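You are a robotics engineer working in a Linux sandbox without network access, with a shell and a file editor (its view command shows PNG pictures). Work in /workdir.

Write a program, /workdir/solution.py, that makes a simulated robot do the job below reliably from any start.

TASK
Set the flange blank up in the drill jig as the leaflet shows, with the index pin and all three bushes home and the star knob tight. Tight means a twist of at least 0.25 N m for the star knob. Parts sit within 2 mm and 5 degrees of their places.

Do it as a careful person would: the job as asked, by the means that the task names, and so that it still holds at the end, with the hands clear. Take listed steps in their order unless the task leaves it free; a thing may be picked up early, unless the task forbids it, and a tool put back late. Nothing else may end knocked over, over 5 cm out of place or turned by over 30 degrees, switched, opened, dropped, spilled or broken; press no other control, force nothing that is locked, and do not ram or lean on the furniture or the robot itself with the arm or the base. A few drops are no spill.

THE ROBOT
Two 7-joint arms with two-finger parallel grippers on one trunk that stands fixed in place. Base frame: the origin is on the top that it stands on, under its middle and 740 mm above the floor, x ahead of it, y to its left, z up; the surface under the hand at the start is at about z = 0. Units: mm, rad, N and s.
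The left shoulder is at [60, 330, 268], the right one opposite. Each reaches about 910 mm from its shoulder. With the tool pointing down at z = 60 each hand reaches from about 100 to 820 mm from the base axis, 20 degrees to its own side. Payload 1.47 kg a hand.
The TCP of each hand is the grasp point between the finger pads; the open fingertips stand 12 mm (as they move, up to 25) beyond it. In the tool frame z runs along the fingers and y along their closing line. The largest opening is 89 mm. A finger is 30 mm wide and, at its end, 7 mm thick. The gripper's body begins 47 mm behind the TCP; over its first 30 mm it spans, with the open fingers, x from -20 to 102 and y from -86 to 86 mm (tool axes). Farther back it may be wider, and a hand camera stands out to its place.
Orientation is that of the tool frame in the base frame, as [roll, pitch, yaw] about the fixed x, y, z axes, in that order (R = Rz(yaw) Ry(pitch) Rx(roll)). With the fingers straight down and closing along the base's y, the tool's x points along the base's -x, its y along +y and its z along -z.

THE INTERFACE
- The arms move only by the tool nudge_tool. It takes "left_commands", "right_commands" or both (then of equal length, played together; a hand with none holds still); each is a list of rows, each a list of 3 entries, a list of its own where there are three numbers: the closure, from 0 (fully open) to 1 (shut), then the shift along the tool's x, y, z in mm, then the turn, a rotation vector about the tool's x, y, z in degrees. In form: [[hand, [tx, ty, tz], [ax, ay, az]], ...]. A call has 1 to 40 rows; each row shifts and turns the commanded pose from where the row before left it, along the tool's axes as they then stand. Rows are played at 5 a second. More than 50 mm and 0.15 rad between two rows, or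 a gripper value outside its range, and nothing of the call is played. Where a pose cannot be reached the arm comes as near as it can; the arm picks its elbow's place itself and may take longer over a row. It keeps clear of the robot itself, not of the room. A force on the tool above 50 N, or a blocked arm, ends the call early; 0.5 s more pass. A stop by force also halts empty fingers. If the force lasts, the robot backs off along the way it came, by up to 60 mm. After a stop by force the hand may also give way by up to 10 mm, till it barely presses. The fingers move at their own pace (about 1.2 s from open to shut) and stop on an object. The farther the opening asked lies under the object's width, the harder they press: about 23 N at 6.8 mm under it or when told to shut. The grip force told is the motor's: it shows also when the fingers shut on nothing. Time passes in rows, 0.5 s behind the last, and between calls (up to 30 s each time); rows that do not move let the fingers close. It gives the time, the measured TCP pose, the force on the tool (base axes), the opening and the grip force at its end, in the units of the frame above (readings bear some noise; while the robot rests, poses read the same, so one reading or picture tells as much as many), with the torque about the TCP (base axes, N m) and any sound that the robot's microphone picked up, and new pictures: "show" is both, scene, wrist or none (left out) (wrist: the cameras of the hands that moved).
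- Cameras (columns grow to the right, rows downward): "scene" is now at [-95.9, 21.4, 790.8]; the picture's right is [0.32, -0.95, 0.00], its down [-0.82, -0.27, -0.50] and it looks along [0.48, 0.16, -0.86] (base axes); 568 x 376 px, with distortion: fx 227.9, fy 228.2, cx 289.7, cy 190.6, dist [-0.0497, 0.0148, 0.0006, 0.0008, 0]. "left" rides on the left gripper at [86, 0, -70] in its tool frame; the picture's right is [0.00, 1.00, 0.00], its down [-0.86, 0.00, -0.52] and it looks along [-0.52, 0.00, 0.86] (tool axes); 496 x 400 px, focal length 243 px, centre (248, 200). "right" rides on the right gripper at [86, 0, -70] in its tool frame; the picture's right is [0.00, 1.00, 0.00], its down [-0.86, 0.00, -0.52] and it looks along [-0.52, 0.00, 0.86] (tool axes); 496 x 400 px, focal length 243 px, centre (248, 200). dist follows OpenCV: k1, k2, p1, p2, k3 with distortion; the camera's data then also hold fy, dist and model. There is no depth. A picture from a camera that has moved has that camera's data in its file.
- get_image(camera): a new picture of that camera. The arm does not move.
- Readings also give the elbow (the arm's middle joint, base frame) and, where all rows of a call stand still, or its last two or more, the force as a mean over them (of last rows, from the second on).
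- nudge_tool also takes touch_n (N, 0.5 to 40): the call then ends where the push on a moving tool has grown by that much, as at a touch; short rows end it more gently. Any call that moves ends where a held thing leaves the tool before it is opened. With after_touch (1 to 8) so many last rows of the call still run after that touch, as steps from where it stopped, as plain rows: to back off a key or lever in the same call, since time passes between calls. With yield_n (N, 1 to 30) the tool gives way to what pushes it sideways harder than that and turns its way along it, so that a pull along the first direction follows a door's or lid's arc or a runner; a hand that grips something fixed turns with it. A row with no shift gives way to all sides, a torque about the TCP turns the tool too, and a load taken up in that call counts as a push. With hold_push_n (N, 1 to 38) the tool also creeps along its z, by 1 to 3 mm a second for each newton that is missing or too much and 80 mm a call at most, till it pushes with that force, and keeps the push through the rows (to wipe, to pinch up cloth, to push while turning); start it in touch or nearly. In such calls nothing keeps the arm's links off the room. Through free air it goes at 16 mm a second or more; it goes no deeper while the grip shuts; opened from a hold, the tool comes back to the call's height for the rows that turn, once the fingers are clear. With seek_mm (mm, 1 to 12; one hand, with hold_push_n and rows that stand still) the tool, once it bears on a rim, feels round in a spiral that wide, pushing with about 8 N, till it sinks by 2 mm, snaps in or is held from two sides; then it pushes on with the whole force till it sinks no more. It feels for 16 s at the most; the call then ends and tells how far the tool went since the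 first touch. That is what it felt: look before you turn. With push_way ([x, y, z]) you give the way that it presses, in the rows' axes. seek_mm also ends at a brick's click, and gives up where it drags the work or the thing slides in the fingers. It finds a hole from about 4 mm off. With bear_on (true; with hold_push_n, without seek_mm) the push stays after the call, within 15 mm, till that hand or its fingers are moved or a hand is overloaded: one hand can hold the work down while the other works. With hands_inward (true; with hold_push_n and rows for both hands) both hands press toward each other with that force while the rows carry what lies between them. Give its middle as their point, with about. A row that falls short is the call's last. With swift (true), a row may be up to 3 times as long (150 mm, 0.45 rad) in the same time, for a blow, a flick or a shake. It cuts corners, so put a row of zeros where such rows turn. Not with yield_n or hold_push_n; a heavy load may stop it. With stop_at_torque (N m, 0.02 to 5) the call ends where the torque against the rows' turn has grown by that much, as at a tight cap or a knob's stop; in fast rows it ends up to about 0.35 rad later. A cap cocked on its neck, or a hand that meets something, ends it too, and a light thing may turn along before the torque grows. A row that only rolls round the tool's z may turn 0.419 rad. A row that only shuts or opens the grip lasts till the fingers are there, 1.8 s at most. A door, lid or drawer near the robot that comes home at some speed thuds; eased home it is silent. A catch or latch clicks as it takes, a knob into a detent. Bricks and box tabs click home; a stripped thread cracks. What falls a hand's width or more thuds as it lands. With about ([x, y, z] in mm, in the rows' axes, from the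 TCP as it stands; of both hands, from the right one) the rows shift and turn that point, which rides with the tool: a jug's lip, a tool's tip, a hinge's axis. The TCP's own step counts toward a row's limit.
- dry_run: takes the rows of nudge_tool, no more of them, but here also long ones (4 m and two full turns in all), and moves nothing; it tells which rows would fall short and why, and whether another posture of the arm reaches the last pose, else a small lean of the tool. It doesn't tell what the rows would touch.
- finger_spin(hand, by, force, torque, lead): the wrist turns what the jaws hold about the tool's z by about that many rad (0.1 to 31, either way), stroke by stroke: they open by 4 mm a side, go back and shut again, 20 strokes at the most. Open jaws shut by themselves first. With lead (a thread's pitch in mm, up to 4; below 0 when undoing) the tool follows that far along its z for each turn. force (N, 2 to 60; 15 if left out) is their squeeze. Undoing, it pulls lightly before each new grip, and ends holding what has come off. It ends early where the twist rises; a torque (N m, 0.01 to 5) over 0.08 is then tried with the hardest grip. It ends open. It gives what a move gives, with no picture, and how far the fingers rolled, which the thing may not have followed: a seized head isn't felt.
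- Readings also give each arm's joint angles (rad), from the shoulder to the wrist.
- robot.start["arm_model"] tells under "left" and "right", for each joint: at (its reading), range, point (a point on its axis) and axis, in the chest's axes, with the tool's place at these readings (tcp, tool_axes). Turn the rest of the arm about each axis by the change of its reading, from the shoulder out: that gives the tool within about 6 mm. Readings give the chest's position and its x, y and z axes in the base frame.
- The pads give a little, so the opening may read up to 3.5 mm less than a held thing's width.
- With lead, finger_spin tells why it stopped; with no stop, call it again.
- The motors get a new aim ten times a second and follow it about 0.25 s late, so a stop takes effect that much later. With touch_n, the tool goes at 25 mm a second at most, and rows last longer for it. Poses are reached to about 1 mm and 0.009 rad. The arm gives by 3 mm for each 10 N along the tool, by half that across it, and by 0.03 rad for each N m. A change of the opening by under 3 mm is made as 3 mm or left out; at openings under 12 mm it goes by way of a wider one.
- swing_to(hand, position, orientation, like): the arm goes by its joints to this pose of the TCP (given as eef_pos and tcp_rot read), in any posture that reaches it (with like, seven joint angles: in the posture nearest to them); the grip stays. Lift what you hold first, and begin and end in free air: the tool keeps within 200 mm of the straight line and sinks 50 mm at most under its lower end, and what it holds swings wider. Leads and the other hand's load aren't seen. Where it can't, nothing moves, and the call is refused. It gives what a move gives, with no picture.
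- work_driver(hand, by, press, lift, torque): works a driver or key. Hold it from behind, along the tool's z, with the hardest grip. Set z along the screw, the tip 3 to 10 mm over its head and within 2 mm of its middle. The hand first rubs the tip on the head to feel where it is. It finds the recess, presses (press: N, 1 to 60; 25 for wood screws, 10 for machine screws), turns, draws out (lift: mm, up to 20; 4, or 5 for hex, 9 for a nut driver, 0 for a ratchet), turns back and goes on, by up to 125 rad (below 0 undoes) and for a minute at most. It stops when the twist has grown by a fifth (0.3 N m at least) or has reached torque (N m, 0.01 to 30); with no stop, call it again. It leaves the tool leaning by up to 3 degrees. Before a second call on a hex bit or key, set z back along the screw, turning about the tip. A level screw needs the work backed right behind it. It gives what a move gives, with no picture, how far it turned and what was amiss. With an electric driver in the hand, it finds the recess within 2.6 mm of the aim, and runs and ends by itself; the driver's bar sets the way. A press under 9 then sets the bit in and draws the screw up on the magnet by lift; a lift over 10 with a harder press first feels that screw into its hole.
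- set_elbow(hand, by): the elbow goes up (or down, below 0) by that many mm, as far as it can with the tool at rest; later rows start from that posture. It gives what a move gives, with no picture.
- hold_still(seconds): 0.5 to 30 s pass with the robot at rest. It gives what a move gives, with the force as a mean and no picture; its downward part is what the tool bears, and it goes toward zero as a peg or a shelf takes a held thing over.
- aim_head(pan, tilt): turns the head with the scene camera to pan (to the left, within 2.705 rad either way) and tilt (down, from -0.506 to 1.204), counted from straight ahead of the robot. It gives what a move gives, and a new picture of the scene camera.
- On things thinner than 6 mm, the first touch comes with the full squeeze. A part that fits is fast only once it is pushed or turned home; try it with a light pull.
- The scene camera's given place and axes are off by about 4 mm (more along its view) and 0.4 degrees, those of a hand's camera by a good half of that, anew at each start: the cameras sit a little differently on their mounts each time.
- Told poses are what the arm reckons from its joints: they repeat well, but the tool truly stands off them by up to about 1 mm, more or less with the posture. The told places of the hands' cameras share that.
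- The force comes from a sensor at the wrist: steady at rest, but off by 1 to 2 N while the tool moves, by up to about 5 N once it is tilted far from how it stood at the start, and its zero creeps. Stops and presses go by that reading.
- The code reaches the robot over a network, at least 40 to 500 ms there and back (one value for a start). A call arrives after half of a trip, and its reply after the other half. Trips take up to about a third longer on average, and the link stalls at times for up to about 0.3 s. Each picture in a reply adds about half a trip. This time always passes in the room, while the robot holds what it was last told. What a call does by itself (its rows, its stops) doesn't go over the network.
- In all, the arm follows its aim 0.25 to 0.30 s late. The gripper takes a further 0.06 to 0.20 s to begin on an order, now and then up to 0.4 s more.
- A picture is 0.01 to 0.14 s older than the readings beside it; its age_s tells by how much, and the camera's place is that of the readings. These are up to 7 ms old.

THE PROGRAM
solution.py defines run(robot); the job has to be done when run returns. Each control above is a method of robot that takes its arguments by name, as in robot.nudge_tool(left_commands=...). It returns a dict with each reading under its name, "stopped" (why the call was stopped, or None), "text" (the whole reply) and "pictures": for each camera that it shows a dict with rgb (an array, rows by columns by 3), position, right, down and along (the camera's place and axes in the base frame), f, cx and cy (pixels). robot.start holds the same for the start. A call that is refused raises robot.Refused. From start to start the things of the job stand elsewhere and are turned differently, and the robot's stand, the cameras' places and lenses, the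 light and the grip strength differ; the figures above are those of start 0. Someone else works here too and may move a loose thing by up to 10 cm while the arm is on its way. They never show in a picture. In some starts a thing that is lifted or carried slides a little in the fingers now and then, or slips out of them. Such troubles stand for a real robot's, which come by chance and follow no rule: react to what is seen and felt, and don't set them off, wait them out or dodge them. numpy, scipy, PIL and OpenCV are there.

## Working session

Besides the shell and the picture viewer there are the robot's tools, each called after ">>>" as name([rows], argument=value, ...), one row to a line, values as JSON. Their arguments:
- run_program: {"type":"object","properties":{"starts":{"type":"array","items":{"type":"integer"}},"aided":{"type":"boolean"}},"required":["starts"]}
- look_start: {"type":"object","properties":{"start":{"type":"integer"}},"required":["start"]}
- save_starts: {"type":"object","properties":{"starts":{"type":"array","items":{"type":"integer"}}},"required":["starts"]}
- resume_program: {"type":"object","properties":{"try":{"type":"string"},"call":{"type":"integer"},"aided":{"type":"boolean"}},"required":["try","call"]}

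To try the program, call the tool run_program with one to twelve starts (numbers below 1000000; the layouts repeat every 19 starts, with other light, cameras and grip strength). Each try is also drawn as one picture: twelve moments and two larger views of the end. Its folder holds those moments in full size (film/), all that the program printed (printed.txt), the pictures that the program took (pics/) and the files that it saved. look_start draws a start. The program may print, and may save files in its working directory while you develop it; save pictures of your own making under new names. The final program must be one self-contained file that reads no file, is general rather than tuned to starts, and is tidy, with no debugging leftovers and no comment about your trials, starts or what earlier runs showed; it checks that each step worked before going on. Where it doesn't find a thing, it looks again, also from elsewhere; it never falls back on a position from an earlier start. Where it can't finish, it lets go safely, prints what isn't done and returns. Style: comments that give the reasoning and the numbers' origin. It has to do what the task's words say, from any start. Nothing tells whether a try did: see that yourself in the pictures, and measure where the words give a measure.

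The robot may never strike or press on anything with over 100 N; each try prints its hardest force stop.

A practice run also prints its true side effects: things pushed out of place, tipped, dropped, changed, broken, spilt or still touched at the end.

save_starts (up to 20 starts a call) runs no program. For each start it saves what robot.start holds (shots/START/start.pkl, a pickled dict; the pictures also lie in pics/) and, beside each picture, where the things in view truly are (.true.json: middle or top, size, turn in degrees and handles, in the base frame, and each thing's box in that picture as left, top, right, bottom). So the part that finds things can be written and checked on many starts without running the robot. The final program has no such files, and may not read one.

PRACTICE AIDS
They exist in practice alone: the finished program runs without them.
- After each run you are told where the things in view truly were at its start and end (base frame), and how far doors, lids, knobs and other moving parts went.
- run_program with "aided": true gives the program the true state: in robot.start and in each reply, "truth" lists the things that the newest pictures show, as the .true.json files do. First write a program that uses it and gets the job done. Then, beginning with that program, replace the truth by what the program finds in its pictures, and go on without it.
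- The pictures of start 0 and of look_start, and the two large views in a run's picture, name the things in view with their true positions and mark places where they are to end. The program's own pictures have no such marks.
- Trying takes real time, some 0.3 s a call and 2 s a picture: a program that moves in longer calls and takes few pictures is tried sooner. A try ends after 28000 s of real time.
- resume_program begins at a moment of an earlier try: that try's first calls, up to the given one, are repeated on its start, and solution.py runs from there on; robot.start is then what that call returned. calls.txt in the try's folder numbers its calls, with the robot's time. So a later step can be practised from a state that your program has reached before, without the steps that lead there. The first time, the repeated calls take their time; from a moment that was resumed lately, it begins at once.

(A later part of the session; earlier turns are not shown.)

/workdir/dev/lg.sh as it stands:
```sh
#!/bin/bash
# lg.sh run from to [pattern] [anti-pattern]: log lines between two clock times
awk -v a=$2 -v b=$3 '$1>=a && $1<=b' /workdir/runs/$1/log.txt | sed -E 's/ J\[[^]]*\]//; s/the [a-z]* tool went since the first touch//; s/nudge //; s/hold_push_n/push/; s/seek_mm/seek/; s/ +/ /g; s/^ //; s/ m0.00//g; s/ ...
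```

```bash
cd /workdir && T=$(grep '!!' runs/017_start25/log.txt | head -1 | awk '{print $1}'); W=170 dev/lg.sh 017_start25 $(echo "$T-9" | bc) $(echo "$T+3" | bc) '.' 'look'; echo; T=$(grep '!!' runs/017_start29/log.txt | head -1 | awk '{print $1}'); W=170 dev/lg.sh 017_start29 $(echo "$T-9" | bc) $(echo "$T+3" | bc) '.' 'look'; echo;  T=$(grep '!!.*bush slipped' runs/017_start29/log.txt | head -1 | awk '{print $1}'); W=170 dev/lg.sh 017_start29 $(echo "$T-5" | bc) $(echo "$T" | bc) '.' 'look'; W=270 dev/lg.sh 017_start29 $(echo "$T+25" | bc) $(echo "$T+65" | bc) 'survey|plan|sight|touch' 'look'
```

```text
3.0 . L swing 0 [279.7 620.0 320.3] w88.8 F[-0.2 -0.3 -0.2] 
5.8 . R swing 0 [279.9 -619.8 319.8] w88.8 F[0.1 0.0 -0.1] 
5.8 > fetch flange blank
5.8 > survey 
7.7 . L 6 [299.3 518.4 300.0] w88.8 F[0.2 -0.1 -0.3] 
8.5 . look v1 L P([299.1 518.6 299.8] y53 p-25)
10.3 . L 5 [498.6 530.4 315.9] w88.8 F[-0.7 -0.2 -0.2] 
11.1 . look v2 L P([498.3 530.2 316.0] y43 p-10)
13.2 . L 7 [515.6 210.5 316.5] w88.8 F[-0.7 0.1 0.1] 
13.9 . look v3 L P([515.4 211.0 316.9] y9 p-10)
15.7 . L 5 [318.6 200.9 299.3] w88.8 F[0.0 0.1 -0.3] 
16.5 . look v4 L P([318.8 200.9 299.2] y0 p-25)
20.0 . L 14 [281.6 620.6 318.7] w88.8 F[-0.2 0.1 -0.3] 
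22.6 . R 10 [314.0 -350.7 299.2] w88.8 F[1.0 0.8 -0.9] 
23.3 . look v5 R P([313.6 -351.0 299.7] y-25 p-25)
25.1 . R 5 [510.9 -359.3 315.4] w88.8 F[0.0 0.3 -0.5] 
25.9 . look v6 R P([510.8 -359.5 315.7] y-25 p-10)
28.8 . R 7 [516.3 -54.1 317.0] w88.8 F[-0.1 0.3 -0.2] 
30.3 . look v7 R P([516.7 -53.0 316.7] y6 p-10)
32.0 . R 5 [314.3 -44.6 299.8] w88.8 F[-0.2 0.3 -0.4] 
32.8 . look v8 R P([314.9 -44.6 299.9] y19 p-25)
32.8 = survey (<jig [389.0 -48.2 0.0] y-90.0 m0.52>)<blank [210.3 231.0 0.0] m0.93> <plate [392.1 84.0 0.0] y-30.0 m0.86> <pin [365.8 -200.2 0.0] m0.59> <bush [532.5 -195
40.9 . R 19 [280.1 -620.1 321.2] w88.8 F[-0.2 0.4 -0.2] 
40.9 = plan (L P([210.3 231.2 40.9] y60 p20) 58) 
40.9 > calibrate L
46.2 . L 19 [388.1 -47.9 232.2] w88.8 F[-0.1 0.1 -0.1] 
47.8 . look v9 L P([387.9 -49.0 231.1] y-9 p-0)
49.0 . L 2 [388.5 -47.7 140.4] w88.8 F[-0.2 0.3 -0.1] 
49.8 . look v10 L P([388.4 -47.7 140.6] y-9 p0)
53.5 . L 15 [389.3 -48.7 140.5] w88.8 F[0.1 0.0 -0.2] 
54.2 . look v11 L P([389.4 -48.6 140.3] y81 p0)
57.7 . L 14 [389.5 -48.6 140.5] w88.8 F[-0.2 0.0 0.0] 
58.5 . look v12 L P([389.4 -48.6 140.6] y171 p-0)
58.5 fit (v9 v10 v11 v12) <jig [388.4 -52.1 0.0] y-90.1 m0.60> moved [-0.6 -3.9 0.0]
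58.5 = calibrate [-0.38 3.55 -0.22 0.24 -0.13 -0.06]<jig [388.4 -52.1 0.0] y-90.1> 
58.5 = plan (L P([210.1 231.0 40.9] y-180 p20) 58) 
61.2 . L 8 [210.9 231.5 148.9] w58.1 F[0.1 0.0 -0.7] 
62.0 . look v13 L P([211.1 231.5 148.9] y180 p20)
62.0 = sight <blank [212.0 229.3 0.0] m0.96> TRUE [212 231 15] y19.0 t0 
63.2 . L 3 [211.6 230.3 72.1] w58.1 F[-0.1 0.1 0.0] 
64.0 . look v14 L P([211.6 230.1 72.3] y180 p20)
64.0 = sight <blank [211.7 229.0 0.0] m0.78> TRUE [212 231 15] y19.0 t0 
64.0 > pick L <blank [211.7 229.0 0.0] m0.78> 
65.0 . L 1 [212.1 228.7 62.9] w58.1 F[0.2 0.3 -0.5] 
66.8 . L 6 {touch_n: 6} [211.6 228.7 40.3] w58.1 F[0.2 0.0 -0.2] 
68.2 . L 1 [211.5 228.8 40.4] w36.0 F[0.2 0.6 0.2] 
68.2 > set_down L 20
71.1 . L 11 [320.5 239.8 53.8] w35.5 F[0.4 -0.1 -2.8] 
72.4 . L 4 {touch_n: 3} [319.8 240.2 46.3] w35.5 F[0.2 0.2 -2.4] | STOP row 4 (left hand): the force on the tool changed by as much as was asked
73.5 . L 1 [319.8 240.2 46.4] w51.1 F[0.1 0.1 -0.3] 
74.5 . L 2 [319.3 240.5 91.1] w51.1 F[0.0 0.2 -0.5] 
74.5 = plan (L P([320.0 240.0 37.2] y-150 p0) 58) 
75.9 . L 3 [319.2 239.8 149.4] w58.3 F[-0.5 0.7 0.4] 
76.7 . look v15 L P([320.0 240.0 149.5] y-150 p-0)
76.7 = sight <blank [320.0 238.3 0.0] m0.96> TRUE [321 241 15] y48.0 t0 
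78.0 . L 3 [319.5 238.4 72.2] w58.3 F[-0.6 0.0 0.0] 
78.7 . look v16 L P([319.7 238.3 72.6] y-150 p-0)
78.7 = sight <blank [319.7 238.8 0.0] m0.94> TRUE [321 241 15] y48.0 t0 
78.7 > pick L <blank [319.7 238.8 0.0] m0.94> 
79.7 . L 1 [319.6 238.3 62.4] w58.3 F[-0.1 0.2 -0.1] 
81.7 . L 7 {touch_n: 6} [319.7 238.2 37.0] w58.3 F[-0.1 0.0 0.1] 
83.3 . L 1 [319.6 238.2 37.1] w36.0 F[-0.4 -0.3 0.1] 
83.3 = fetch L cpu5.7
83.3 > insert L blank
86.7 . L 10 [389.3 -50.6 150.6] w36.0 F[-0.2 0.1 -2.4] 
88.3 . look v17 L P([389.0 -51.6 150.1] y-180 p0)
88.3 = check_grip <blank [1.3 1.3 36.6] y30.0 t179.7> pitch 0.2 tcp [389.0 -51.6 150.1] TRUE [392 -51 128] y18.0 t0 
90.0 . L 4 [387.1 -50.6 87.2] w36.0 F[-0.1 0.2 -2.0] 
93.2 . L 13 {push: 8, yield_n: 2} [387.2 -50.8 62.4] a[-0.1 -0.4 -180.0] w36.0 F[-1.3 0.9 5.7] 
95.2 . L 1 [387.2 -50.7 62.5] w52.3 F[-0.2 0.2 0.0] 
96.1 . L 2 [385.7 -49.8 104.8] w52.3 F[0.0 0.1 0.0] 
96.9 . look v18 L P([385.9 -49.8 104.3] y-180 p-0)
96.9 fit (v18) <blank [388.4 -52.5 26.1] y-90.1 m0.99> moved [0.0 0.3 -0.1]
96.9 = check_seat TRUE [390 -50 41] y18.0 t0 
96.9 > fetch jig plate
96.9 = plan (L P([392.1 84.0 37.4] y-180 p0) 70) 
99.3 . L 4 [393.2 83.1 150.2] w70.3 F[0.0 0.0 -0.2] 
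100.8 . look v19 L P([393.2 84.5 150.0] y180 p-0)
100.8 = sight <plate [395.1 84.0 0.0] y-40.0 m0.88> TRUE [409 77 13] y-34.0 t0 
102.2 . L 3 [394.1 83.6 68.4] w70.3 F[0.0 0.0 0.7] 
103.0 . look v20 L P([394.0 83.6 68.1] y-180 p0)
103.0 = sight <plate [393.6 83.7 0.0] y-34.7 m0.85> TRUE [409 77 13] y-34.0 t0 
103.0 > pick L <plate [393.6 83.7 0.0] y-34.7 m0.85> 
104.2 . L 1 [394.1 82.9 58.4] w70.3 F[-0.1 0.3 -0.1] 
106.0 . L 6 {touch_n: 6} [394.2 84.1 37.0] w70.3 F[-0.1 0.2 0.0] 
107.8 . L 1 [393.8 84.2 37.0] w47.5 F[0.2 2.3 -0.2] 
107.8 = fetch L 
107.8 > insert L plate
109.4 . L 11 [392.8 62.3 151.0] w12.7 F[-0.1 0.0 0.2] | STOP row 5 (left hand): the held thing left the tool
109.4 !! insert the left hand did not arrive: row 5 (left hand): the held thing left the tool
109.4 > set_down L -0.0
111.5 . L 7 [399.8 159.2 48.7] w0.0 F[-0.4 0.1 0.0] 
111.5 !! set_down the jig plate slipped out of the fingers
112.7 . L 1 [399.8 159.2 48.7] w16.1 F[-0.1 0.2 0.1] 
113.6 . L 2 [400.1 159.8 93.8] w16.1 F[-0.1 0.3 -0.5] 
114.6 . L 2 [400.1 159.3 150.8] w16.1 F[0.1 0.1 -0.2] 
114.6 > fetch jig plate
114.6 > survey 
119.6 . L 22 [249.1 594.2 301.5] w16.1 F[0.2 0.0 -0.3] 
120.4 . look v21 L P([249.6 594.7 301.4] y67 p-25)
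122.0 . L 5 [448.3 607.9 316.6] w16.1 F[0.0 0.0 -0.1] 
122.8 . look v22 L P([448.4 607.9 316.1] y53 p-10)
125.8 . L 7 [473.5 291.9 316.4] w16.1 F[0.0 0.3 -0.1] 
127.4 . look v23 L P([473.4 291.0 316.5] y17 p-10)
129.1 . L 5 [276.9 280.3 300.2] w16.1 F[0.1 0.6 -0.4] 
129.8 . look v24 L P([277.3 280.1 300.4] y11 p-25)
133.3 . L 14 [278.8 619.5 319.6] w16.1 F[0.2 -0.4 0.0] 
136.7 . R 14 [277.4 -266.7 300.5] w88.8 F[-0.5 0.5 -0.3] 
137.5 . look v25 R P([277.4 -266.8 300.2] y-9 p-25)
139.3 . R 5 [475.0 -279.1 317.0] w88.8 F[-0.2 0.2 -0.3] 
140.1 . look v26 R P([474.5 -279.2 317.1] y-15 p-10)
142.1 . R 7 [475.6 28.3 315.2] w88.8 F[0.2 0.2 -0.9] 
142.9 . look v27 R P([475.7 28.1 315.5] y14 p-10)
144.6 . R 5 [271.8 32.9 300.8] w88.8 F[-0.3 1.0 0.0] 
145.3 . look v28 R P([272.0 33.3 300.8] y30 p-25)
145.3 = survey (<jig [388.4 -52.1 0.0] y-90.1>)<plate [395.2 89.9 0.0] y-30.0 m0.84> <pin [365.8 -200.2 0.0] m0.59> <bush [489.6 -68.5 0.0] m0.51> <bush [277.3 -169.6 0.0
153.9 . R 24 [279.8 -620.7 319.9] w88.8 F[-0.2 -0.2 -0.1] 
153.9 = plan (L P([395.2 89.9 37.4] y45 p0) 70) 
156.9 . L 12 [395.0 89.1 149.6] w70.3 F[-0.5 -0.2 0.3] 
157.7 . look v29 L P([395.0 89.6 149.5] y45 p-0)
157.7 = sight <plate [395.2 89.9 0.0] y-30.0 m0.88> TRUE [411 82 13] y-30.0 t0 
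159.2 . L 3 [395.7 89.7 67.9] w70.3 F[-0.4 0.3 0.1] 
160.0 . look v30 L P([395.6 89.6 68.2] y45 p-0)
160.0 = sight <plate [395.7 88.9 0.0] y-30.3 m0.85> TRUE [411 82 13] y-30.0 t0 
160.0 > pick L <plate [395.7 88.9 0.0] y-30.3 m0.85> 
161.2 . L 1 [395.4 89.4 58.3] w70.3 F[-0.3 0.2 0.1] 
162.9 . L 6 {touch_n: 6} [395.2 88.9 37.4] w70.3 F[-0.3 0.2 0.2] 
164.8 . L 1 [395.1 89.0 37.3] w48.0 F[0.1 0.4 0.1] 
164.8 = fetch L cpu4.3
164.8 > insert L plate
167.9 . L 12 [388.4 -52.5 149.5] w48.0 F[-0.2 0.2 -3.1] 
168.6 . look v31 L P([388.2 -52.2 149.6] y-15 p-0)
168.6 = check_grip <plate [-1.4 -1.2 37.3] y-104.5 t179.9> pitch -0.0 tcp [388.2 -52.2 149.6] TRUE [390 -68 125] y-90.0 t0 
170.3 . L 4 [387.5 -50.9 98.5] w48.0 F[-0.3 0.1 -3.0] 
173.5 . L 13 {push: 8, yield_n: 2} [387.8 -50.0 72.9] a[0.3 0.1 -14.4] w48.0 F[2.8 -1.1 1.3] 
175.5 . L 1 [387.8 -49.9 72.9] w64.3 F[-0.2 0.0 0.2] 
176.5 . L 2 [386.0 -49.0 114.9] w64.3 F[-0.3 0.0 -0.2] 
177.3 . look v32 L P([386.2 -49.2 114.8] y-14 p-0)
177.3 fit (v32) <plate [388.5 -51.6 35.8] y-89.7 m0.87> moved [-0.0 0.6 0.2]
177.3 = check_seat TRUE [390 -66 49] y-90.0 t0 
177.3 > fetch index pin
182.1 . L 20 [282.2 621.6 318.3] w64.3 F[-0.3 0.0 -0.3] 
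182.1 = plan (R P([365.8 -200.2 53.5] y-60 p0) 39.5) 
182.1 > calibrate R
186.6 . R 15 [387.9 -53.0 230.0] w88.8 F[-0.1 0.2 0.0] 
188.1 . look v33 R P([388.0 -52.1 229.9] y0 p-0)
189.3 . R 2 [388.2 -52.0 140.4] w88.8 F[-0.3 0.3 -0.1] 
190.1 . look v34 R P([388.2 -52.4 140.3] y0 p0)
193.8 . R 14 [388.4 -52.2 140.1] w88.8 F[-0.1 0.2 0.0] 
194.5 . look v35 R P([388.3 -52.3 140.0] y-90 p0)
198.2 . R 15 [387.8 -52.1 140.5] w88.8 F[-0.1 0.1 0.0] 
198.9 . look v36 R P([388.0 -51.9 140.1] y-180 p-0)
198.9 fit (v33 v34 v35 v36) <plate [389.5 -49.6 36.0] y-89.4 m0.92> moved [1.1 2.6 0.0]
198.9 = calibrate [-0.78 -0.98 -3.68 0.10 -0.15 -0.05]<jig [389.5 -49.6 0.0] y-89.4> 
198.9 = plan (R P([365.8 -200.2 53.5] y-165 p0) 39.5) 
200.9 . R 5 [365.9 -201.2 150.2] w39.1 F[-0.2 0.0 0.1] 
201.7 . look v37 R P([365.5 -200.4 149.8] y-165 p0)
201.7 = sight <pin [363.4 -202.6 0.0] m0.69> TRUE [364 -203 22] y67.0 t0 
203.1 . R 3 [363.1 -202.9 85.2] w39.1 F[-0.4 0.3 0.0] 
203.9 . look v38 R P([363.4 -202.5 85.8] y-165 p-0)
203.9 = sight <pin [363.4 -202.8 0.0] m1.00> TRUE [364 -203 22] y67.0 t0 
203.9 > pick R <pin [363.4 -202.8 0.0] m1.00> 
204.8 . R 1 [363.9 -202.6 76.1] w39.1 F[-0.2 0.2 -0.3] 
206.6 . R 6 {touch_n: 6} [363.8 -203.1 53.5] w39.1 F[-0.1 0.1 0.0] 
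208.0 . R 1 [363.7 -203.1 53.5] w18.0 F[-0.2 0.0 0.0] 
208.0 = fetch R cpu1.0
208.0 > insert R pin
210.0 . R 6 [390.9 -122.8 150.2] w18.0 F[-0.1 0.1 -0.5] 
210.8 . look v39 R P([390.9 -123.3 150.2] y-150 p0)
210.8 = check_grip <pin [-0.1 -0.6 53.6] y15.0 t180.0> pitch -0.0 tcp [390.9 -123.3 150.2] TRUE [391 -123 119] y82.0 t0 
210.8 fit (v39) <plate [388.9 -49.6 36.0] y-89.4 m0.92> moved [-0.5 -0.3 0.0]
212.2 . R 3 [389.5 -123.3 106.5] w18.0 F[-0.3 0.1 -0.4] 
215.7 . R 15 {push: 8, yield_n: 2} [389.7 -124.4 74.7] a[0.0 -0.6 -149.8] w18.0 F[0.2 -0.4 5.9] 
217.3 . R 1 [389.7 -124.3 74.9] w33.6 F[-0.2 0.2 -0.2] 
218.3 . R 2 [387.8 -124.6 116.9] w33.6 F[-0.1 0.2 -0.6] 
219.1 . look v40 R P([388.1 -124.3 116.9] y-150 p-0)
219.1 fit (v40) <plate [389.0 -49.7 36.0] y-89.9 m0.74> moved [0.0 0.2 -0.0]
219.1 fit (v40) <pin [389.3 -124.0 21.8] y-89.9 m1.00> moved [-0.0 0.3 0.2]
219.1 = check_seat TRUE [390 -124 44] y82.0 t0 
219.1 > fetch drill bush
219.1 = plan (R P([487.6 -68.5 38.0] y0 p0) 42) 
224.1 . R 21 [487.8 -68.0 149.9] w41.5 F[-0.2 0.2 -0.3] 
224.8 . look v41 R P([487.8 -68.1 150.0] y0 p0)
224.8 = sight <bush [488.2 -69.2 0.0] m0.65> TRUE [489 -70 12] y-23.0 t0 
226.1 . R 3 [486.6 -69.3 65.7] w41.5 F[0.1 0.3 0.0] 
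227.0 . look v42 R P([486.2 -69.6 65.6] y0 p0)
227.0 = sight <bush [489.0 -69.3 0.0] m0.90> TRUE [489 -70 12] y-23.0 t0 
227.0 > pick R <bush [489.0 -69.3 0.0] m0.90> 
227.9 . R 1 [486.7 -69.3 55.0] w41.5 F[-0.1 0.2 -0.4] 
229.5 . R 5 {touch_n: 6} [487.2 -69.1 37.9] w41.5 F[-0.2 0.2 -0.3] 
231.2 . R 1 [487.2 -69.2 37.7] w19.9 F[-0.2 0.2 -0.3] 
231.2 = fetch R 
231.2 > insert R bush
235.0 . R 16 [389.4 -9.5 150.6] w19.9 F[-0.2 -0.1 -0.6] 
235.8 . look v43 R P([389.7 -9.6 150.4] y-90 p-0)
235.8 = check_grip <bush [-1.9 -0.0 37.5] y-180.0 t179.8> pitch 0.1 tcp [389.7 -9.6 150.4] TRUE [389 -11 124] y-113.0 t1 
235.8 fit (v43) <plate [389.9 -49.7 36.0] y-89.5 m0.89> moved [0.0 0.8 -0.0]
237.3 . R 4 [389.3 -8.6 89.9] w19.9 F[-0.4 0.5 -0.6] 
239.8 . R 10 {push: 8, yield_n: 2} [389.3 -9.6 74.0] a[-0.2 -0.1 -89.9] w19.9 F[-1.3 -1.6 5.9] 
241.4 . R 1 [389.3 -9.7 74.0] w36.0 F[-0.2 0.1 -0.2] 
242.4 . R 2 [388.4 -10.7 115.7] w36.0 F[-0.4 0.0 -0.3] 
243.2 . look v44 R P([388.4 -9.9 115.6] y-90 p-0)
243.2 fit (v44) <plate [389.9 -49.8 36.0] y-89.4 m0.63> moved [-0.1 -0.0 -0.0]
243.2 fit (v44) <bush [389.2 -10.8 36.7] y-89.4 m1.00> moved [-0.0 -0.2 0.3]
243.2 = check_seat TRUE [389 -11 48] y-113.0 t0 
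243.2 > fetch drill bush
243.2 = plan (R P([277.3 -167.6 38.0] y-90 p0) 42) 
245.3 . R 6 [277.3 -167.8 150.0] w42.0 F[-0.1 0.3 -0.2] 
246.1 . look v45 R P([277.8 -167.3 150.2] y-90 p-0)
246.1 = sight <bush [275.9 -172.4 0.0] m0.61> TRUE [276 -173 12] y51.0 t0 
247.6 . R 3 [274.8 -171.3 65.4] w42.0 F[-0.1 0.2 -0.1] 
248.3 . look v46 R P([274.9 -171.2 65.6] y-90 p-0)
248.3 = sight <bush [276.2 -173.3 0.0] m0.90> TRUE [276 -173 12] y51.0 t0 
248.3 > pick R <bush [276.2 -173.3 0.0] m0.90> 
249.2 . R 1 [276.6 -171.0 55.6] w42.0 F[-0.1 0.3 -0.1] 
250.8 . R 5 {touch_n: 6} [276.7 -171.2 37.4] w42.0 F[-0.1 0.3 -0.2] 
252.2 . R 1 [276.7 -171.2 37.4] w19.9 F[-0.1 0.3 -0.2] 
252.2 = fetch R 
252.2 > insert R bush
255.2 . R 12 [422.7 -67.7 150.1] w19.9 F[-0.1 0.0 -0.5] 
256.0 . look v47 R P([422.3 -68.1 149.9] y-30 p0)
256.0 = check_grip <bush [-2.3 0.6 37.3] y90.1 t179.9> pitch -0.0 tcp [422.3 -68.1 149.9] TRUE [425 -69 124] y112.0 t0 
256.0 fit (v47) <plate [389.6 -50.1 36.0] y-89.3 m0.81> moved [0.1 -0.4 -0.0]
257.5 . R 4 [421.0 -68.6 91.2] w19.9 F[-0.2 0.3 -0.6] 
260.1 . R 10 {push: 8, yield_n: 2} [421.6 -68.2 83.6] a[-0.0 0.1 -29.3] w19.9 F[-1.3 -0.4 7.9] 
267.9 . R 3 {push: 8, seek: 4} [421.2 -68.5 73.9] a[-0.8 0.7 -29.5] w19.9 F[0.3 0.6 0.6] =[-0.3, -0.3, -9.6] | STOP row 3 (right hand): it sank and bears again, or is hel
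269.1 . R 1 [421.2 -68.6 73.9] w36.0 F[-0.1 0.3 -0.1] 
270.1 . R 2 [420.4 -68.6 119.5] w36.0 F[-0.2 0.0 -0.3] 
270.9 . look v48 R P([420.7 -68.6 119.2] y-29 p1)
270.9 fit (v48) <plate [389.8 -50.0 36.0] y-89.4 m0.73> moved [-0.1 0.1 0.0]
270.9 fit (v48) <bush [423.7 -69.2 36.4] y-89.4 m1.00> moved [0.0 -0.0 0.6]
270.9 = check_seat TRUE [424 -69 48] y113.0 t0 
270.9 > fetch drill bush
270.9 = plan (R P([529.2 -194.5 38.0] y-15 p0) 32) 
273.4 . R 5 [529.2 -194.2 149.5] w31.9 F[-0.2 0.3 -0.2] 
275.0 . look v49 R P([530.1 -195.3 149.9] y-15 p-0)
275.0 = sight <bush [530.4 -197.1 0.0] m0.64> TRUE [531 -198 12] y-104.0 t0 
276.4 . R 3 [527.8 -195.9 64.0] w31.9 F[-0.3 0.2 -0.2] 
277.2 . look v50 R P([527.9 -195.9 64.4] y-15 p-0)
277.2 = sight <bush [531.2 -197.2 0.0] m0.93> TRUE [531 -198 12] y-104.0 t0 
277.2 > pick R <bush [531.2 -197.2 0.0] m0.93> 
278.2 . R 1 [529.5 -197.1 54.8] w31.9 F[-0.3 0.2 -0.2] 
279.8 . R 5 {touch_n: 6} [529.6 -197.3 38.1] w31.9 F[-0.1 0.2 0.0] 
281.2 . R 1 [529.7 -197.2 38.3] w19.9 F[0.2 0.3 0.2] 
281.2 = fetch R 
281.2 > insert R bush
286.2 . R 22 [355.8 -69.2 149.5] w19.9 F[-0.2 0.1 -0.8] 
287.0 . look v51 R P([356.4 -69.0 149.6] y-149 p-0)
287.0 = check_grip <bush [-1.8 0.2 38.1] y164.9 t179.8> pitch -0.2 tcp [356.4 -69.0 149.6] TRUE [355 -70 123] y122.0 t0 
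287.0 fit (v51) <plate [389.3 -49.7 36.0] y-89.4 m0.79> moved [-0.3 -0.5 -0.0]
288.5 . R 4 [356.9 -69.3 91.0] w19.9 F[-0.4 0.3 -0.6] 
291.1 . R 10 {push: 8, yield_n: 2} [357.6 -68.6 74.6] a[-0.2 0.2 -149.5] w19.9 F[-0.7 0.2 6.3] 
292.7 . R 1 [357.4 -68.8 74.5] w36.0 F[-0.3 0.0 -0.1] 
293.7 . R 2 [355.4 -70.1 116.2] w36.0 F[-0.1 0.2 -0.2] 
294.5 . look v52 R P([355.6 -69.9 116.1] y-149 p0)
294.5 fit (v52) <plate [389.1 -49.6 36.0] y-89.4 m0.73> moved [-0.1 -0.2 0.0]
< truncated lines 257-912 >
... L 4 [290.8 99.2 99.5] w48.0 F[0.0 -0.4 -2.9] 
194.6 . L 13 {push: 8, yield_n: 2} [290.6 99.7 72.9] a[-0.0 0.0 -165.5] w48.0 F[0.8 -0.6 3.7] 
196.7 . L 1 [290.5 99.7 72.9] w64.5 F[-0.1 -0.2 0.4] 
197.7 . L 2 [290.2 100.2 115.8] w64.5 F[0.4 0.0 0.3] 
198.6 . look v36 L P([289.9 100.2 115.5] y-166 p-0)
198.6 fit (v36) <plate [288.4 98.1 35.1] y-89.6 m0.90> moved [-0.0 -0.3 0.9]
198.6 = check_seat TRUE [290 84 49] y-89.0 t0 
198.6 > fetch index pin
203.8 . L 22 [279.1 619.5 321.3] w64.5 F[0.2 -0.2 0.1] 
203.8 = plan (R P([284.8 -161.2 53.5] y-90 p0) 39.5) 
207.6 . R 11 [285.1 -161.3 148.9] w39.2 F[0.0 0.0 -0.4] 
208.4 . look v37 R P([285.2 -161.2 149.0] y-90 p0)
208.4 = sight <pin [284.8 -161.2 0.0] m0.70> TRUE [285 -162 22] y60.0 t0 
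209.9 . R 3 [285.1 -162.0 86.1] w39.2 F[-0.1 0.0 -0.2] 
211.5 . look v38 R P([284.9 -160.6 85.4] y-90 p-0)
211.5 = sight <pin [284.6 -161.2 0.0] m1.00> TRUE [285 -162 22] y60.0 t0 
211.5 > pick R <pin [284.6 -161.2 0.0] m1.00> 
212.6 . R 1 [284.6 -161.6 75.9] w39.2 F[-0.3 0.0 -0.2] 
214.4 . R 6 {touch_n: 6} [284.4 -161.9 53.4] w39.2 F[0.1 -0.2 0.1] 
215.9 . R 1 [284.3 -162.0 53.3] w18.0 F[-0.2 -0.5 -0.2] 
215.9 = fetch R 
215.9 > insert R pin
218.8 . R 7 [290.8 25.2 150.9] w18.0 F[-0.1 -0.1 -0.7] 
220.4 . look v39 R P([290.7 26.4 151.0] y-75 p-0)
220.4 = check_grip <pin [0.7 0.6 53.2] y89.8 t179.9> pitch -0.0 tcp [290.7 26.4 151.0] TRUE [291 27 120] y75.0 t1 
220.4 fit (v39) <plate [289.0 100.7 36.0] y-89.2 m0.81> moved [0.1 -0.4 0.0]
221.8 . R 3 [289.1 25.2 105.5] w18.0 F[-0.2 0.0 -0.6] 
225.5 . R 15 {push: 8, yield_n: 2} [290.1 25.8 74.9] a[0.2 -0.2 -75.0] w18.0 F[-0.3 -1.3 7.7] 
227.6 . R 1 [290.0 25.7 75.2] w33.5 F[0.0 0.0 -0.3] 
228.6 . R 2 [288.8 24.7 116.5] w33.5 F[-0.1 0.0 -0.7] 
229.5 . look v40 R P([288.8 24.8 116.2] y-75 p-0)
229.5 fit (v40) <plate [289.4 100.3 36.0] y-90.0 m0.60> moved [-0.5 0.3 -0.0]
229.5 fit (v40) <pin [289.5 26.3 21.7] y-90.0 m0.96> moved [-0.0 0.1 0.3]
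229.5 = check_seat TRUE [290 26 44] y76.0 t0 
229.5 > fetch drill bush
229.5 = plan (R P([292.4 -61.7 38.0] y150 p0) 42) 
234.5 . R 20 [292.4 -61.6 149.9] w41.5 F[-0.5 -0.3 -0.4] 
235.3 . look v41 R P([292.7 -61.4 150.1] y150 p-0)
235.3 = sight <bush [291.4 -60.0 0.0] m0.69> TRUE [292 -61 12] y-47.0 t0 
236.9 . R 3 [293.3 -60.8 64.6] w41.5 F[-0.3 -0.5 -0.8] 
237.8 . look v42 R P([293.3 -60.0 65.1] y150 p0)
237.8 = sight <bush [291.3 -60.3 0.0] m0.97> TRUE [292 -61 12] y-47.0 t0 
237.8 > pick R <bush [291.3 -60.3 0.0] m0.97> 
238.9 . R 1 [292.3 -61.9 55.3] w41.5 F[-0.1 -0.1 -0.5] 
240.5 . R 5 {touch_n: 6} [292.9 -62.1 37.6] w41.5 F[0.0 -0.3 -0.4] 
242.2 . R 1 [292.9 -62.1 37.7] w20.0 F[-0.4 -0.3 -0.1] 
242.2 = fetch R 
242.2 > insert R bush
245.3 . R 12 [289.7 137.4 150.1] w20.0 F[0.1 -0.2 -0.9] 
246.1 . look v43 R P([289.4 136.8 150.3] y90 p-0)
246.1 = check_grip <bush [-1.9 0.2 38.0] y-29.9 t179.9> pitch 0.1 tcp [289.4 136.8 150.3] TRUE [290 138 124] y-107.0 t1 
246.1 fit (v43) <plate [289.5 100.7 36.0] y-89.9 m0.87> moved [-0.4 -0.1 0.0]
247.8 . R 4 [289.0 137.7 91.3] w20.0 F[0.2 -0.2 -0.6] 
250.4 . R 10 {push: 8, yield_n: 2} [289.3 137.4 74.2] a[-0.1 0.3 89.8] w20.0 F[0.1 -2.6 6.6] 
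252.1 . R 1 [289.2 137.3 74.2] w35.5 F[-0.4 -0.4 -0.2] 
253.2 . R 2 [288.5 136.2 114.6] w35.5 F[0.0 0.1 -0.3] 
254.0 . look v44 R P([288.7 136.2 114.5] y90 p-0)
254.0 fit (v44) <plate [289.3 100.8 36.0] y-89.5 m0.77> moved [-0.1 0.2 0.0]
254.0 fit (v44) <bush [288.8 139.8 36.0] y-89.5 m1.00> moved [-0.0 0.1 1.0]
254.0 = check_seat TRUE [289 139 48] y-107.0 t0 
254.0 > fetch drill bush
254.0 = plan (R P([265.0 -206.6 38.0] y60 p0) 42) 
257.5 . R 9 [264.7 -207.8 150.6] w41.5 F[-0.2 -0.1 -0.3] 
259.1 . look v45 R P([263.7 -206.9 149.6] y60 p0)
259.1 = sight <bush [266.0 -204.9 0.0] m0.75> TRUE [266 -205 12] y-52.0 t0 
260.6 . R 3 [265.1 -206.9 65.0] w41.5 F[-0.1 -0.4 -0.5] 
261.4 . look v46 R P([264.8 -207.0 64.9] y60 p-0)
261.4 = sight <bush [265.8 -204.8 0.0] m0.97> TRUE [266 -205 12] y-52.0 t0 
261.4 > pick R <bush [265.8 -204.8 0.0] m0.97> 
262.4 . R 1 [265.3 -206.5 55.3] w41.5 F[0.0 -0.5 -0.3] 
264.1 . R 5 {touch_n: 6} [265.1 -206.5 37.9] w41.5 F[-0.5 -0.6 0.0] 
265.8 . R 1 [265.2 -206.4 38.0] w20.0 F[-0.3 -0.5 0.0] 
265.8 = fetch R 
265.8 > insert R bush
267.2 . R 18 [268.7 -187.4 149.4] w0.0 F[-0.2 -0.2 -0.5] | STOP row 5 (right hand): the held thing left the tool
267.2 !! insert the drill bush slipped out of the fingers
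267.2 > fetch drill bush
267.2 = plan (R P([380.6 56.3 38.0] y-180 p0) 42) 
271.6 . R 18 [381.1 56.8 149.6] w42.0 F[-0.3 -0.3 0.1] 
272.4 . look v47 R P([380.9 56.4 149.6] y180 p-0)
272.4 = sight <bush [379.3 57.7 0.0] m0.63> TRUE [379 57 12] y-128.0 t0 
273.9 . R 3 [380.7 57.9 64.9] w42.0 F[-0.4 -0.2 -0.3] 
274.7 . look v48 R P([380.6 57.8 65.3] y-180 p0)
274.7 = sight <bush [378.9 57.1 0.0] m1.00> TRUE [379 57 12] y-128.0 t0 
274.7 > pick R <bush [378.9 57.1 0.0] m1.00> 
275.8 . R 1 [381.2 56.9 55.5] w42.0 F[-0.5 -0.1 -0.1] 
277.4 . R 5 {touch_n: 6} [381.3 57.0 37.2] w42.0 F[0.0 -0.2 -0.1] 
279.1 . R 1 [381.3 57.1 37.4] w19.5 F[-0.1 -0.1 -0.3] 
279.1 = fetch R 
279.1 > insert R bush
281.2 . R 7 [325.3 80.1 150.5] w19.5 F[0.1 -0.2 -0.7] 
282.0 . look v49 R P([325.1 79.6 150.5] y151 p-0)
282.0 = check_grip <bush [-2.2 -0.2 37.6] y0.0 t179.9> pitch 0.1 tcp [325.1 79.6 150.5] TRUE [323 80 124] y-157.0 t0 
282.0 fit (v49) <plate [289.5 100.5 36.0] y-89.5 m0.72> moved [0.3 0.2 -0.0]
283.7 . R 4 [325.4 80.5 90.4] w19.5 F[0.4 -0.1 -0.5] 
286.4 . R 10 {push: 8, yield_n: 2} [325.0 79.4 73.8] a[0.3 -360.0 150.3] w19.5 F[-1.0 -1.6 8.9] 
288.2 . R 1 [325.0 79.3 73.7] w35.5 F[-0.1 -0.4 -0.1] 
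289.3 . R 2 [324.4 78.5 113.4] w35.5 F[0.0 -0.1 -0.4] 
290.1 . look v50 R P([324.3 78.9 113.7] y150 p-0)
290.1 fit (v50) <plate [288.9 100.3 36.0] y-89.9 m0.67> moved [-0.4 0.4 -0.0]
290.1 fit (v50) <bush [322.8 81.0 36.2] y-89.9 m1.00> moved [0.0 -0.1 0.8]
290.1 = check_seat TRUE [323 80 48] y-158.0 t0 
290.1 > fetch drill bush
290.1 > survey 
296.4 . R 27 [280.6 -619.4 320.8] w35.5 F[-0.1 -0.1 -0.5] 
298.7 . L 8 [321.7 440.5 300.5] w64.5 F[0.2 -0.2 0.1] 
299.5 . look v51 L P([321.6 440.9 300.2] y41 p-25)
301.3 . L 5 [520.8 450.4 315.7] w64.5 F[-0.3 -0.3 -0.1] 
302.1 . look v52 L P([520.9 449.8 316.0] y34 p-10)
304.4 . L 7 [531.4 132.1 315.1] w64.5 F[0.1 -0.4 0.3] 
305.2 . look v53 L P([531.6 132.6 315.5] y2 p-10)
307.1 . L 5 [332.9 122.3 299.3] w64.5 F[0.1 -0.2 0.1] 
307.9 . look v54 L P([332.6 122.3 300.0] y-9 p-25)
312.0 . L 16 [280.7 620.5 321.1] w64.5 F[-0.3 -0.3 0.3] 
314.3 . R 8 [323.0 -428.6 301.5] w35.5 F[0.2 -0.6 -0.7] 
315.1 . look v55 R P([322.9 -428.9 301.5] y-39 p-25)
316.9 . R 5 [521.2 -439.5 315.3] w35.5 F[0.1 -0.3 -0.5] 
317.7 . look v56 R P([520.8 -439.4 315.3] y-33 p-10)
320.1 . R 7 [532.9 -131.8 316.0] w35.5 F[0.0 -0.1 -0.1] 
320.9 . look v57 R P([532.8 -132.8 316.0] y-2 p-10)
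322.8 . R 5 [332.6 -123.8 299.8] w35.5 F[0.4 -0.6 -0.4] 
323.7 . look v58 R P([333.0 -123.6 299.8] y9 p-25)
323.7 = survey (<jig [288.9 100.3 0.0] y-89.9>)<bush [315.4 -227.3 23.0] y180.0 t180.0 m0.48> <washer [367.2 231.8 0.0] m0.66> <knob [72.0 -204.4 19.8] y0.0 t90.0 m0.84> 
323.7 = plan (R P([307.7 -225.2 27.0] y-15 p0) 42) 
327.0 . R 5 [308.3 -225.2 150.0] w42.0 F[0.1 -0.5 0.1] 
327.8 . look v59 R P([308.2 -225.0 150.0] y-15 p-0)
327.8 = sight <bush [316.1 -227.3 23.0] y180.0 t180.0 m0.58> TRUE [317 -228 12] y171.0 t180 
329.3 . R 3 [307.9 -225.2 64.4] w41.5 F[0.0 -0.8 -0.1] 
330.1 . look v60 R P([308.2 -225.1 64.8] y-15 p0)
330.1 = sight <bush [316.0 -227.3 23.0] y180.0 t180.0> TRUE [317 -228 12] y171.0 t180 
330.1 > pick R <bush [316.0 -227.3 23.0] y180.0 t180.0> 
331.2 . R 1 [308.6 -225.3 54.8] w41.5 F[0.0 -0.3 0.0] 
332.8 . R 7 {touch_n: 6} [309.1 -224.6 44.7] w42.0 F[-0.3 0.0 0.3] | STOP row 5 (right hand): the force on the tool changed by as much as was asked
332.8 !! pick something is in the way of the fingers at the drill bush
334.0 . R 1 [309.1 -224.7 44.7] w58.0 F[0.1 -0.5 -0.4] 
335.1 . R 2 [308.2 -225.2 89.8] w58.0 F[0.3 -0.9 -0.6] 
336.1 . R 2 [308.2 -225.0 149.7] w58.0 F[-0.2 -0.3 -0.8] 
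336.1 > fetch drill bush
336.1 = plan (R P([308.2 -225.2 27.0] y-15 p0) 42) 
337.7 . R 1 [307.1 -225.0 149.7] w42.0 F[-0.3 -0.2 -0.5] 
338.5 . look v61 R P([307.2 -225.1 149.7] y-15 p0)
338.5 = sight <bush [316.7 -227.3 23.0] y180.0 t180.0 m0.58> TRUE [317 -228 12] y171.0 t180 
339.9 . R 3 [308.6 -225.7 65.2] w42.0 F[-0.6 -0.3 -0.2] 
340.8 . look v62 R P([308.7 -225.9 65.3] y-15 p0)
340.8 = sight <bush [316.9 -227.6 23.0] y180.0 t180.0> TRUE [317 -228 12] y171.0 t180 
340.8 > pick R <bush [316.9 -227.6 23.0] y180.0 t180.0> 
341.9 . R 1 [309.4 -225.6 55.1] w42.0 F[-0.6 -0.6 -0.5] 
343.6 . R 8 {touch_n: 6} [309.4 -224.7 44.5] w42.0 F[-0.7 -0.4 1.1] | STOP row 5 (right hand): the force on the tool changed by as much as was asked
343.6 !! pick something is in the way of the fingers at the drill bush
344.8 . R 1 [309.6 -225.7 44.8] w58.0 F[-0.2 -0.3 -0.3] 
345.9 . R 2 [309.0 -225.4 89.6] w58.0 F[-0.2 -0.5 -0.2] 
346.9 . R 2 [309.4 -225.4 150.0] w58.0 F[-0.2 -0.8 -0.4] 
346.9 > fetch drill bush
346.9 = plan (R P([309.1 -225.5 27.0] y-15 p0) 42) 
348.5 . R 1 [309.3 -225.4 149.6] w42.0 F[0.0 -0.5 -0.4] 
349.3 . look v63 R P([309.3 -225.4 149.6] y-15 p-0)
349.3 = sight <bush [316.2 -227.6 23.0] y180.0 t180.0 m0.57> TRUE [317 -228 12] y171.0 t180 
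350.7 . R 3 [308.8 -225.0 65.1] w42.0 F[-0.1 -0.4 -0.1] 
351.6 . look v64 R P([308.8 -224.9 65.3] y-15 p0)
351.6 = sight <bush [316.2 -227.4 23.0] y180.0 t180.0> TRUE [317 -228 12] y171.0 t180 
351.6 > pick R <bush [316.2 -227.4 23.0] y180.0 t180.0> 
352.6 . R 1 [307.8 -225.2 54.8] w42.0 F[-0.2 -0.4 -0.2] 
354.3 . R 8 {touch_n: 6} [308.4 -224.1 44.8] w42.0 F[-0.4 -0.3 1.0] | STOP row 5 (right hand): the force on the tool changed by as much as was asked
354.3 !! pick something is in the way of the fingers at the drill bush
355.6 . R 1 [308.9 -225.1 44.5] w58.0 F[-0.4 -0.6 -0.1] 
356.8 . R 2 [308.2 -225.5 89.4] w58.0 F[-0.1 -0.5 -0.1] 
357.8 . R 2 [307.8 -225.7 150.0] w58.0 F[-0.1 -0.4 -0.1] 
357.8 > fetch drill bush
357.8 = plan (R P([308.5 -225.3 27.0] y-15 p0) 42) 
359.3 . R 1 [307.6 -225.7 149.7] w42.0 F[-0.5 -0.3 -0.3] 
360.2 . look v65 R P([307.6 -225.7 149.6] y-15 p0)
360.2 = sight <bush [316.2 -227.4 23.0] y180.0 t180.0 m0.56> TRUE [317 -228 12] y171.0 t180 
361.6 . R 3 [308.2 -225.5 64.9] w42.0 F[-0.1 0.4 -0.3] 
362.5 . look v66 R P([308.2 -225.4 65.2] y-15 p0)
362.5 = sight <bush [316.8 -227.4 23.0] y180.0 t180.0> TRUE [317 -228 12] y171.0 t180 
362.5 > pick R <bush [316.8 -227.4 23.0] y180.0 t180.0> 
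363.6 . R 1 [308.8 -225.4 54.9] w42.0 F[0.0 -0.4 -0.2] 
365.2 . R 8 {touch_n: 6} [309.6 -225.2 44.8] w42.0 F[-0.2 -0.3 0.9] | STOP row 5 (right hand): the force on the tool changed by as much as was asked
365.2 !! pick something is in the way of the fingers at the drill bush
366.5 . R 1 [309.6 -225.2 44.7] w58.0 F[-0.2 -0.1 0.1] 
367.5 . R 2 [309.2 -225.6 90.5] w58.0 F[0.4 -0.4 -0.3] 
368.6 . R 2 [309.6 -225.9 150.0] w58.0 F[0.3 -0.5 -0.2] 
368.6 > fetch drill bush
368.6 = plan (R P([309.1 -225.3 27.0] y-15 p0) 42) 
370.1 . R 1 [308.6 -225.9 149.7] w42.0 F[-0.4 0.0 -0.3] 
371.0 . look v67 R P([308.7 -225.9 149.7] y-15 p-0)
371.0 = sight <bush [316.1 -227.4 23.0] y180.0 t180.0 m0.56> TRUE [317 -228 12] y171.0 t180 
372.4 . R 3 [308.5 -225.4 65.6] w42.0 F[-0.4 -0.2 -0.2] 
373.2 . look v68 R P([308.5 -225.3 65.6] y-15 p0)
373.2 = sight <bush [316.9 -227.4 23.0] y180.0 t180.0> TRUE [317 -228 12] y171.0 t180 
373.2 > pick R <bush [316.9 -227.4 23.0] y180.0 t180.0> 
374.3 . R 1 [308.9 -225.3 55.3] w42.0 F[-0.2 -0.1 -0.2] 
375.9 . R 8 {touch_n: 6} [309.3 -224.9 44.5] w42.5 F[0.0 0.6 1.4] | STOP row 5 (right hand): the force on the tool changed by as much as was asked
375.9 !! pick something is in the way of the fingers at the drill bush
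377.2 . R 1 [309.1 -225.1 44.3] w58.5 F[-0.4 0.1 0.0] 
378.2 . R 2 [308.7 -225.6 90.2] w58.5 F[0.1 -0.4 -0.3] 
379.3 . R 2 [309.2 -225.8 150.2] w58.5 F[-0.3 0.0 -0.5] 
379.3 > fetch drill bush
379.3 = plan (R P([309.2 -225.3 27.0] y-15 p0) 42) 
380.8 . R 1 [309.2 -225.9 149.8] w42.5 F[0.1 -0.1 -0.5] 
381.7 . look v69 R P([309.2 -225.8 149.9] y-15 p-0)
381.7 = sight <bush [316.2 -227.4 23.0] y180.0 t180.0 m0.57> TRUE [317 -228 12] y171.0 t180 
383.1 . R 3 [308.8 -225.9 65.0] w42.5 F[-0.7 -0.4 -0.1] 
383.9 . look v70 R P([308.8 -225.6 65.3] y-15 p0)
383.9 = sight <bush [316.5 -227.3 23.0] y180.0 t180.0> TRUE [317 -228 12] y171.0 t180 
383.9 > pick R <bush [316.5 -227.3 23.0] y180.0 t180.0> 
385.0 . R 1 [309.0 -225.2 55.2] w42.0 F[-0.3 -0.4 -0.2] 
386.7 . R 8 {touch_n: 6} [309.0 -224.6 44.8] w42.5 F[0.2 -0.1 1.9] | STOP row 5 (right hand): the force on the tool changed by as much as was asked
386.7 !! pick something is in the way of the fingers at the drill bush
387.9 . R 1 [308.7 -224.7 44.5] w58.5 F[-0.2 -0.1 0.1] 
389.0 . R 2 [308.6 -225.1 89.9] w58.5 F[-0.1 -0.1 -0.3] 
390.0 . R 2 [308.0 -225.0 149.9] w58.5 F[-0.4 -0.2 -0.2] 
390.0 > fetch drill bush
390.0 = plan (R P([308.8 -225.2 27.0] y-15 p0) 42) 
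391.5 . R 1 [308.5 -225.7 149.7] w42.5 F[-0.2 -0.6 0.0] 
392.4 . look v71 R P([308.5 -225.7 149.7] y-15 p-0)
392.4 = sight <bush [316.5 -228.0 23.0] y180.0 t180.0 m0.56> TRUE [317 -228 12] y171.0 t180 
393.8 . R 3 [309.0 -226.1 65.6] w42.5 F[-0.5 -0.2 -0.3] 
394.7 . look v72 R P([308.7 -226.0 65.5] y-15 p0)
394.7 = sight <bush [316.3 -227.2 23.0] y180.0 t180.0> TRUE [317 -228 12] y171.0 t180 
394.7 > pick R <bush [316.3 -227.2 23.0] y180.0 t180.0> 
395.8 . R 1 [308.8 -224.9 55.6] w42.5 F[-0.3 -0.5 -0.1] 
397.4 . R 8 {touch_n: 6} [309.1 -225.3 45.0] w42.5 F[-0.4 -0.6 -0.2] | STOP row 5 (right hand): the force on the tool changed by as much as was asked
397.4 !! pick something is in the way of the fingers at the drill bush
398.7 . R 1 [309.2 -225.4 44.9] w58.5 F[-0.4 -0.4 0.1] 
399.7 . R 2 [309.2 -225.6 90.0] w58.5 F[-0.2 -0.4 -0.2] 
400.8 . R 2 [309.2 -225.5 149.9] w58.5 F[0.2 -0.4 0.5] 
400.8 > fetch drill bush
400.8 = plan (R P([308.6 -225.2 27.0] y-15 p0) 42) 
402.3 . R 1 [308.3 -225.8 149.6] w41.5 F[-0.1 -0.3 0.0] 
403.2 . look v73 R P([308.3 -225.8 149.6] y-15 p-0)
403.2 = sight <bush [316.3 -227.2 23.0] y180.0 t180.0 m0.58> TRUE [317 -228 12] y171.0 t180 
404.6 . R 3 [308.8 -225.0 64.6] w41.5 F[-0.5 -0.3 0.1] 
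405.5 . look v74 R P([308.8 -224.9 64.8] y-15 p-0)
405.5 = sight <bush [316.8 -227.4 23.0] y180.0 t180.0> TRUE [317 -228 12] y171.0 t180 
405.5 > pick R <bush [316.8 -227.4 23.0] y180.0 t180.0> 
406.5 . R 1 [308.4 -226.3 55.2] w41.5 F[0.2 -0.1 0.0] 
408.1 . R 7 {touch_n: 6} [309.8 -224.5 45.0] w41.5 F[-0.4 0.2 1.1] | STOP row 5 (right hand): the force on the tool changed by as much as was asked
408.1 !! pick something is in the way of the fingers at the drill bush
408.9 . L 1 [279.7 620.1 319.9] w64.5 F[0.0 0.1 0.4] 
412.6 . R 15 [277.1 -620.0 320.5] w41.5 F[-0.1 -0.4 0.1] 
412.6 ENDbash: bc: command not found
bash: bc: command not found
bash: bc: command not found
bash: bc: command not found
bash: bc: command not found
bash: bc: command not found
bash: bc: command not found
bash: bc: command not found
```

```bash
cd /workdir && cat >> dev/lg.sh <<'E'
E
sed -i 's/| cut -c1-${W:-170}/| cut -c1-${W:-170} | head -${N:-30}/' dev/lg.sh && W=200 dev/lg.sh 017_start25 372 522 '.' 'look|\. R [0-9]+ \[' 
```

```text
421.9 . R finge 0 {by: 20, torque: 0.5} [389.7 -50.3 111.0] w58.1 F[0.0 0.2 -0.2] fingers rolled=16.406 
486.8 . R finge 0 {by: 20, torque: 0.5} [389.0 -49.6 107.5] w58.1 F[0.0 0.4 -0.1] fingers rolled=15.708 
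511.9 . R finge 0 {by: 20, torque: 0.5} [390.3 -50.3 107.3] w58.1 F[0.0 0.4 -0.2] fingers rolled=1.885 | STOP the twist at the wrist rose to the torque asked for
515.0 fit (v62) <plate [388.9 -49.6 36.0] y-89.1 m0.46> moved [-1.0 -0.4 -0.0]
515.0 fit (v62) <knob [388.9 -49.7 72.0] y-81.1 m0.13> moved [0.0 0.0 -1.0]
515.0 !! check_seat the star knob is not home
515.0 > fetch star knob
515.0 = plan (R P([388.9 -49.6 107.9] y-149 p0) 61.5) 
517.3 = sight <knob [388.9 -50.5 71.0] y10.0 m0.66> TRUE [390 -50 85] y-120.0 t0 
519.1 = sight <knob [388.4 -50.6 69.6] y1.0 m0.92> TRUE [390 -50 85] y-120.0 t0 
519.1 > pick R <knob [388.4 -50.6 69.6] y1.0 m0.92> 
```

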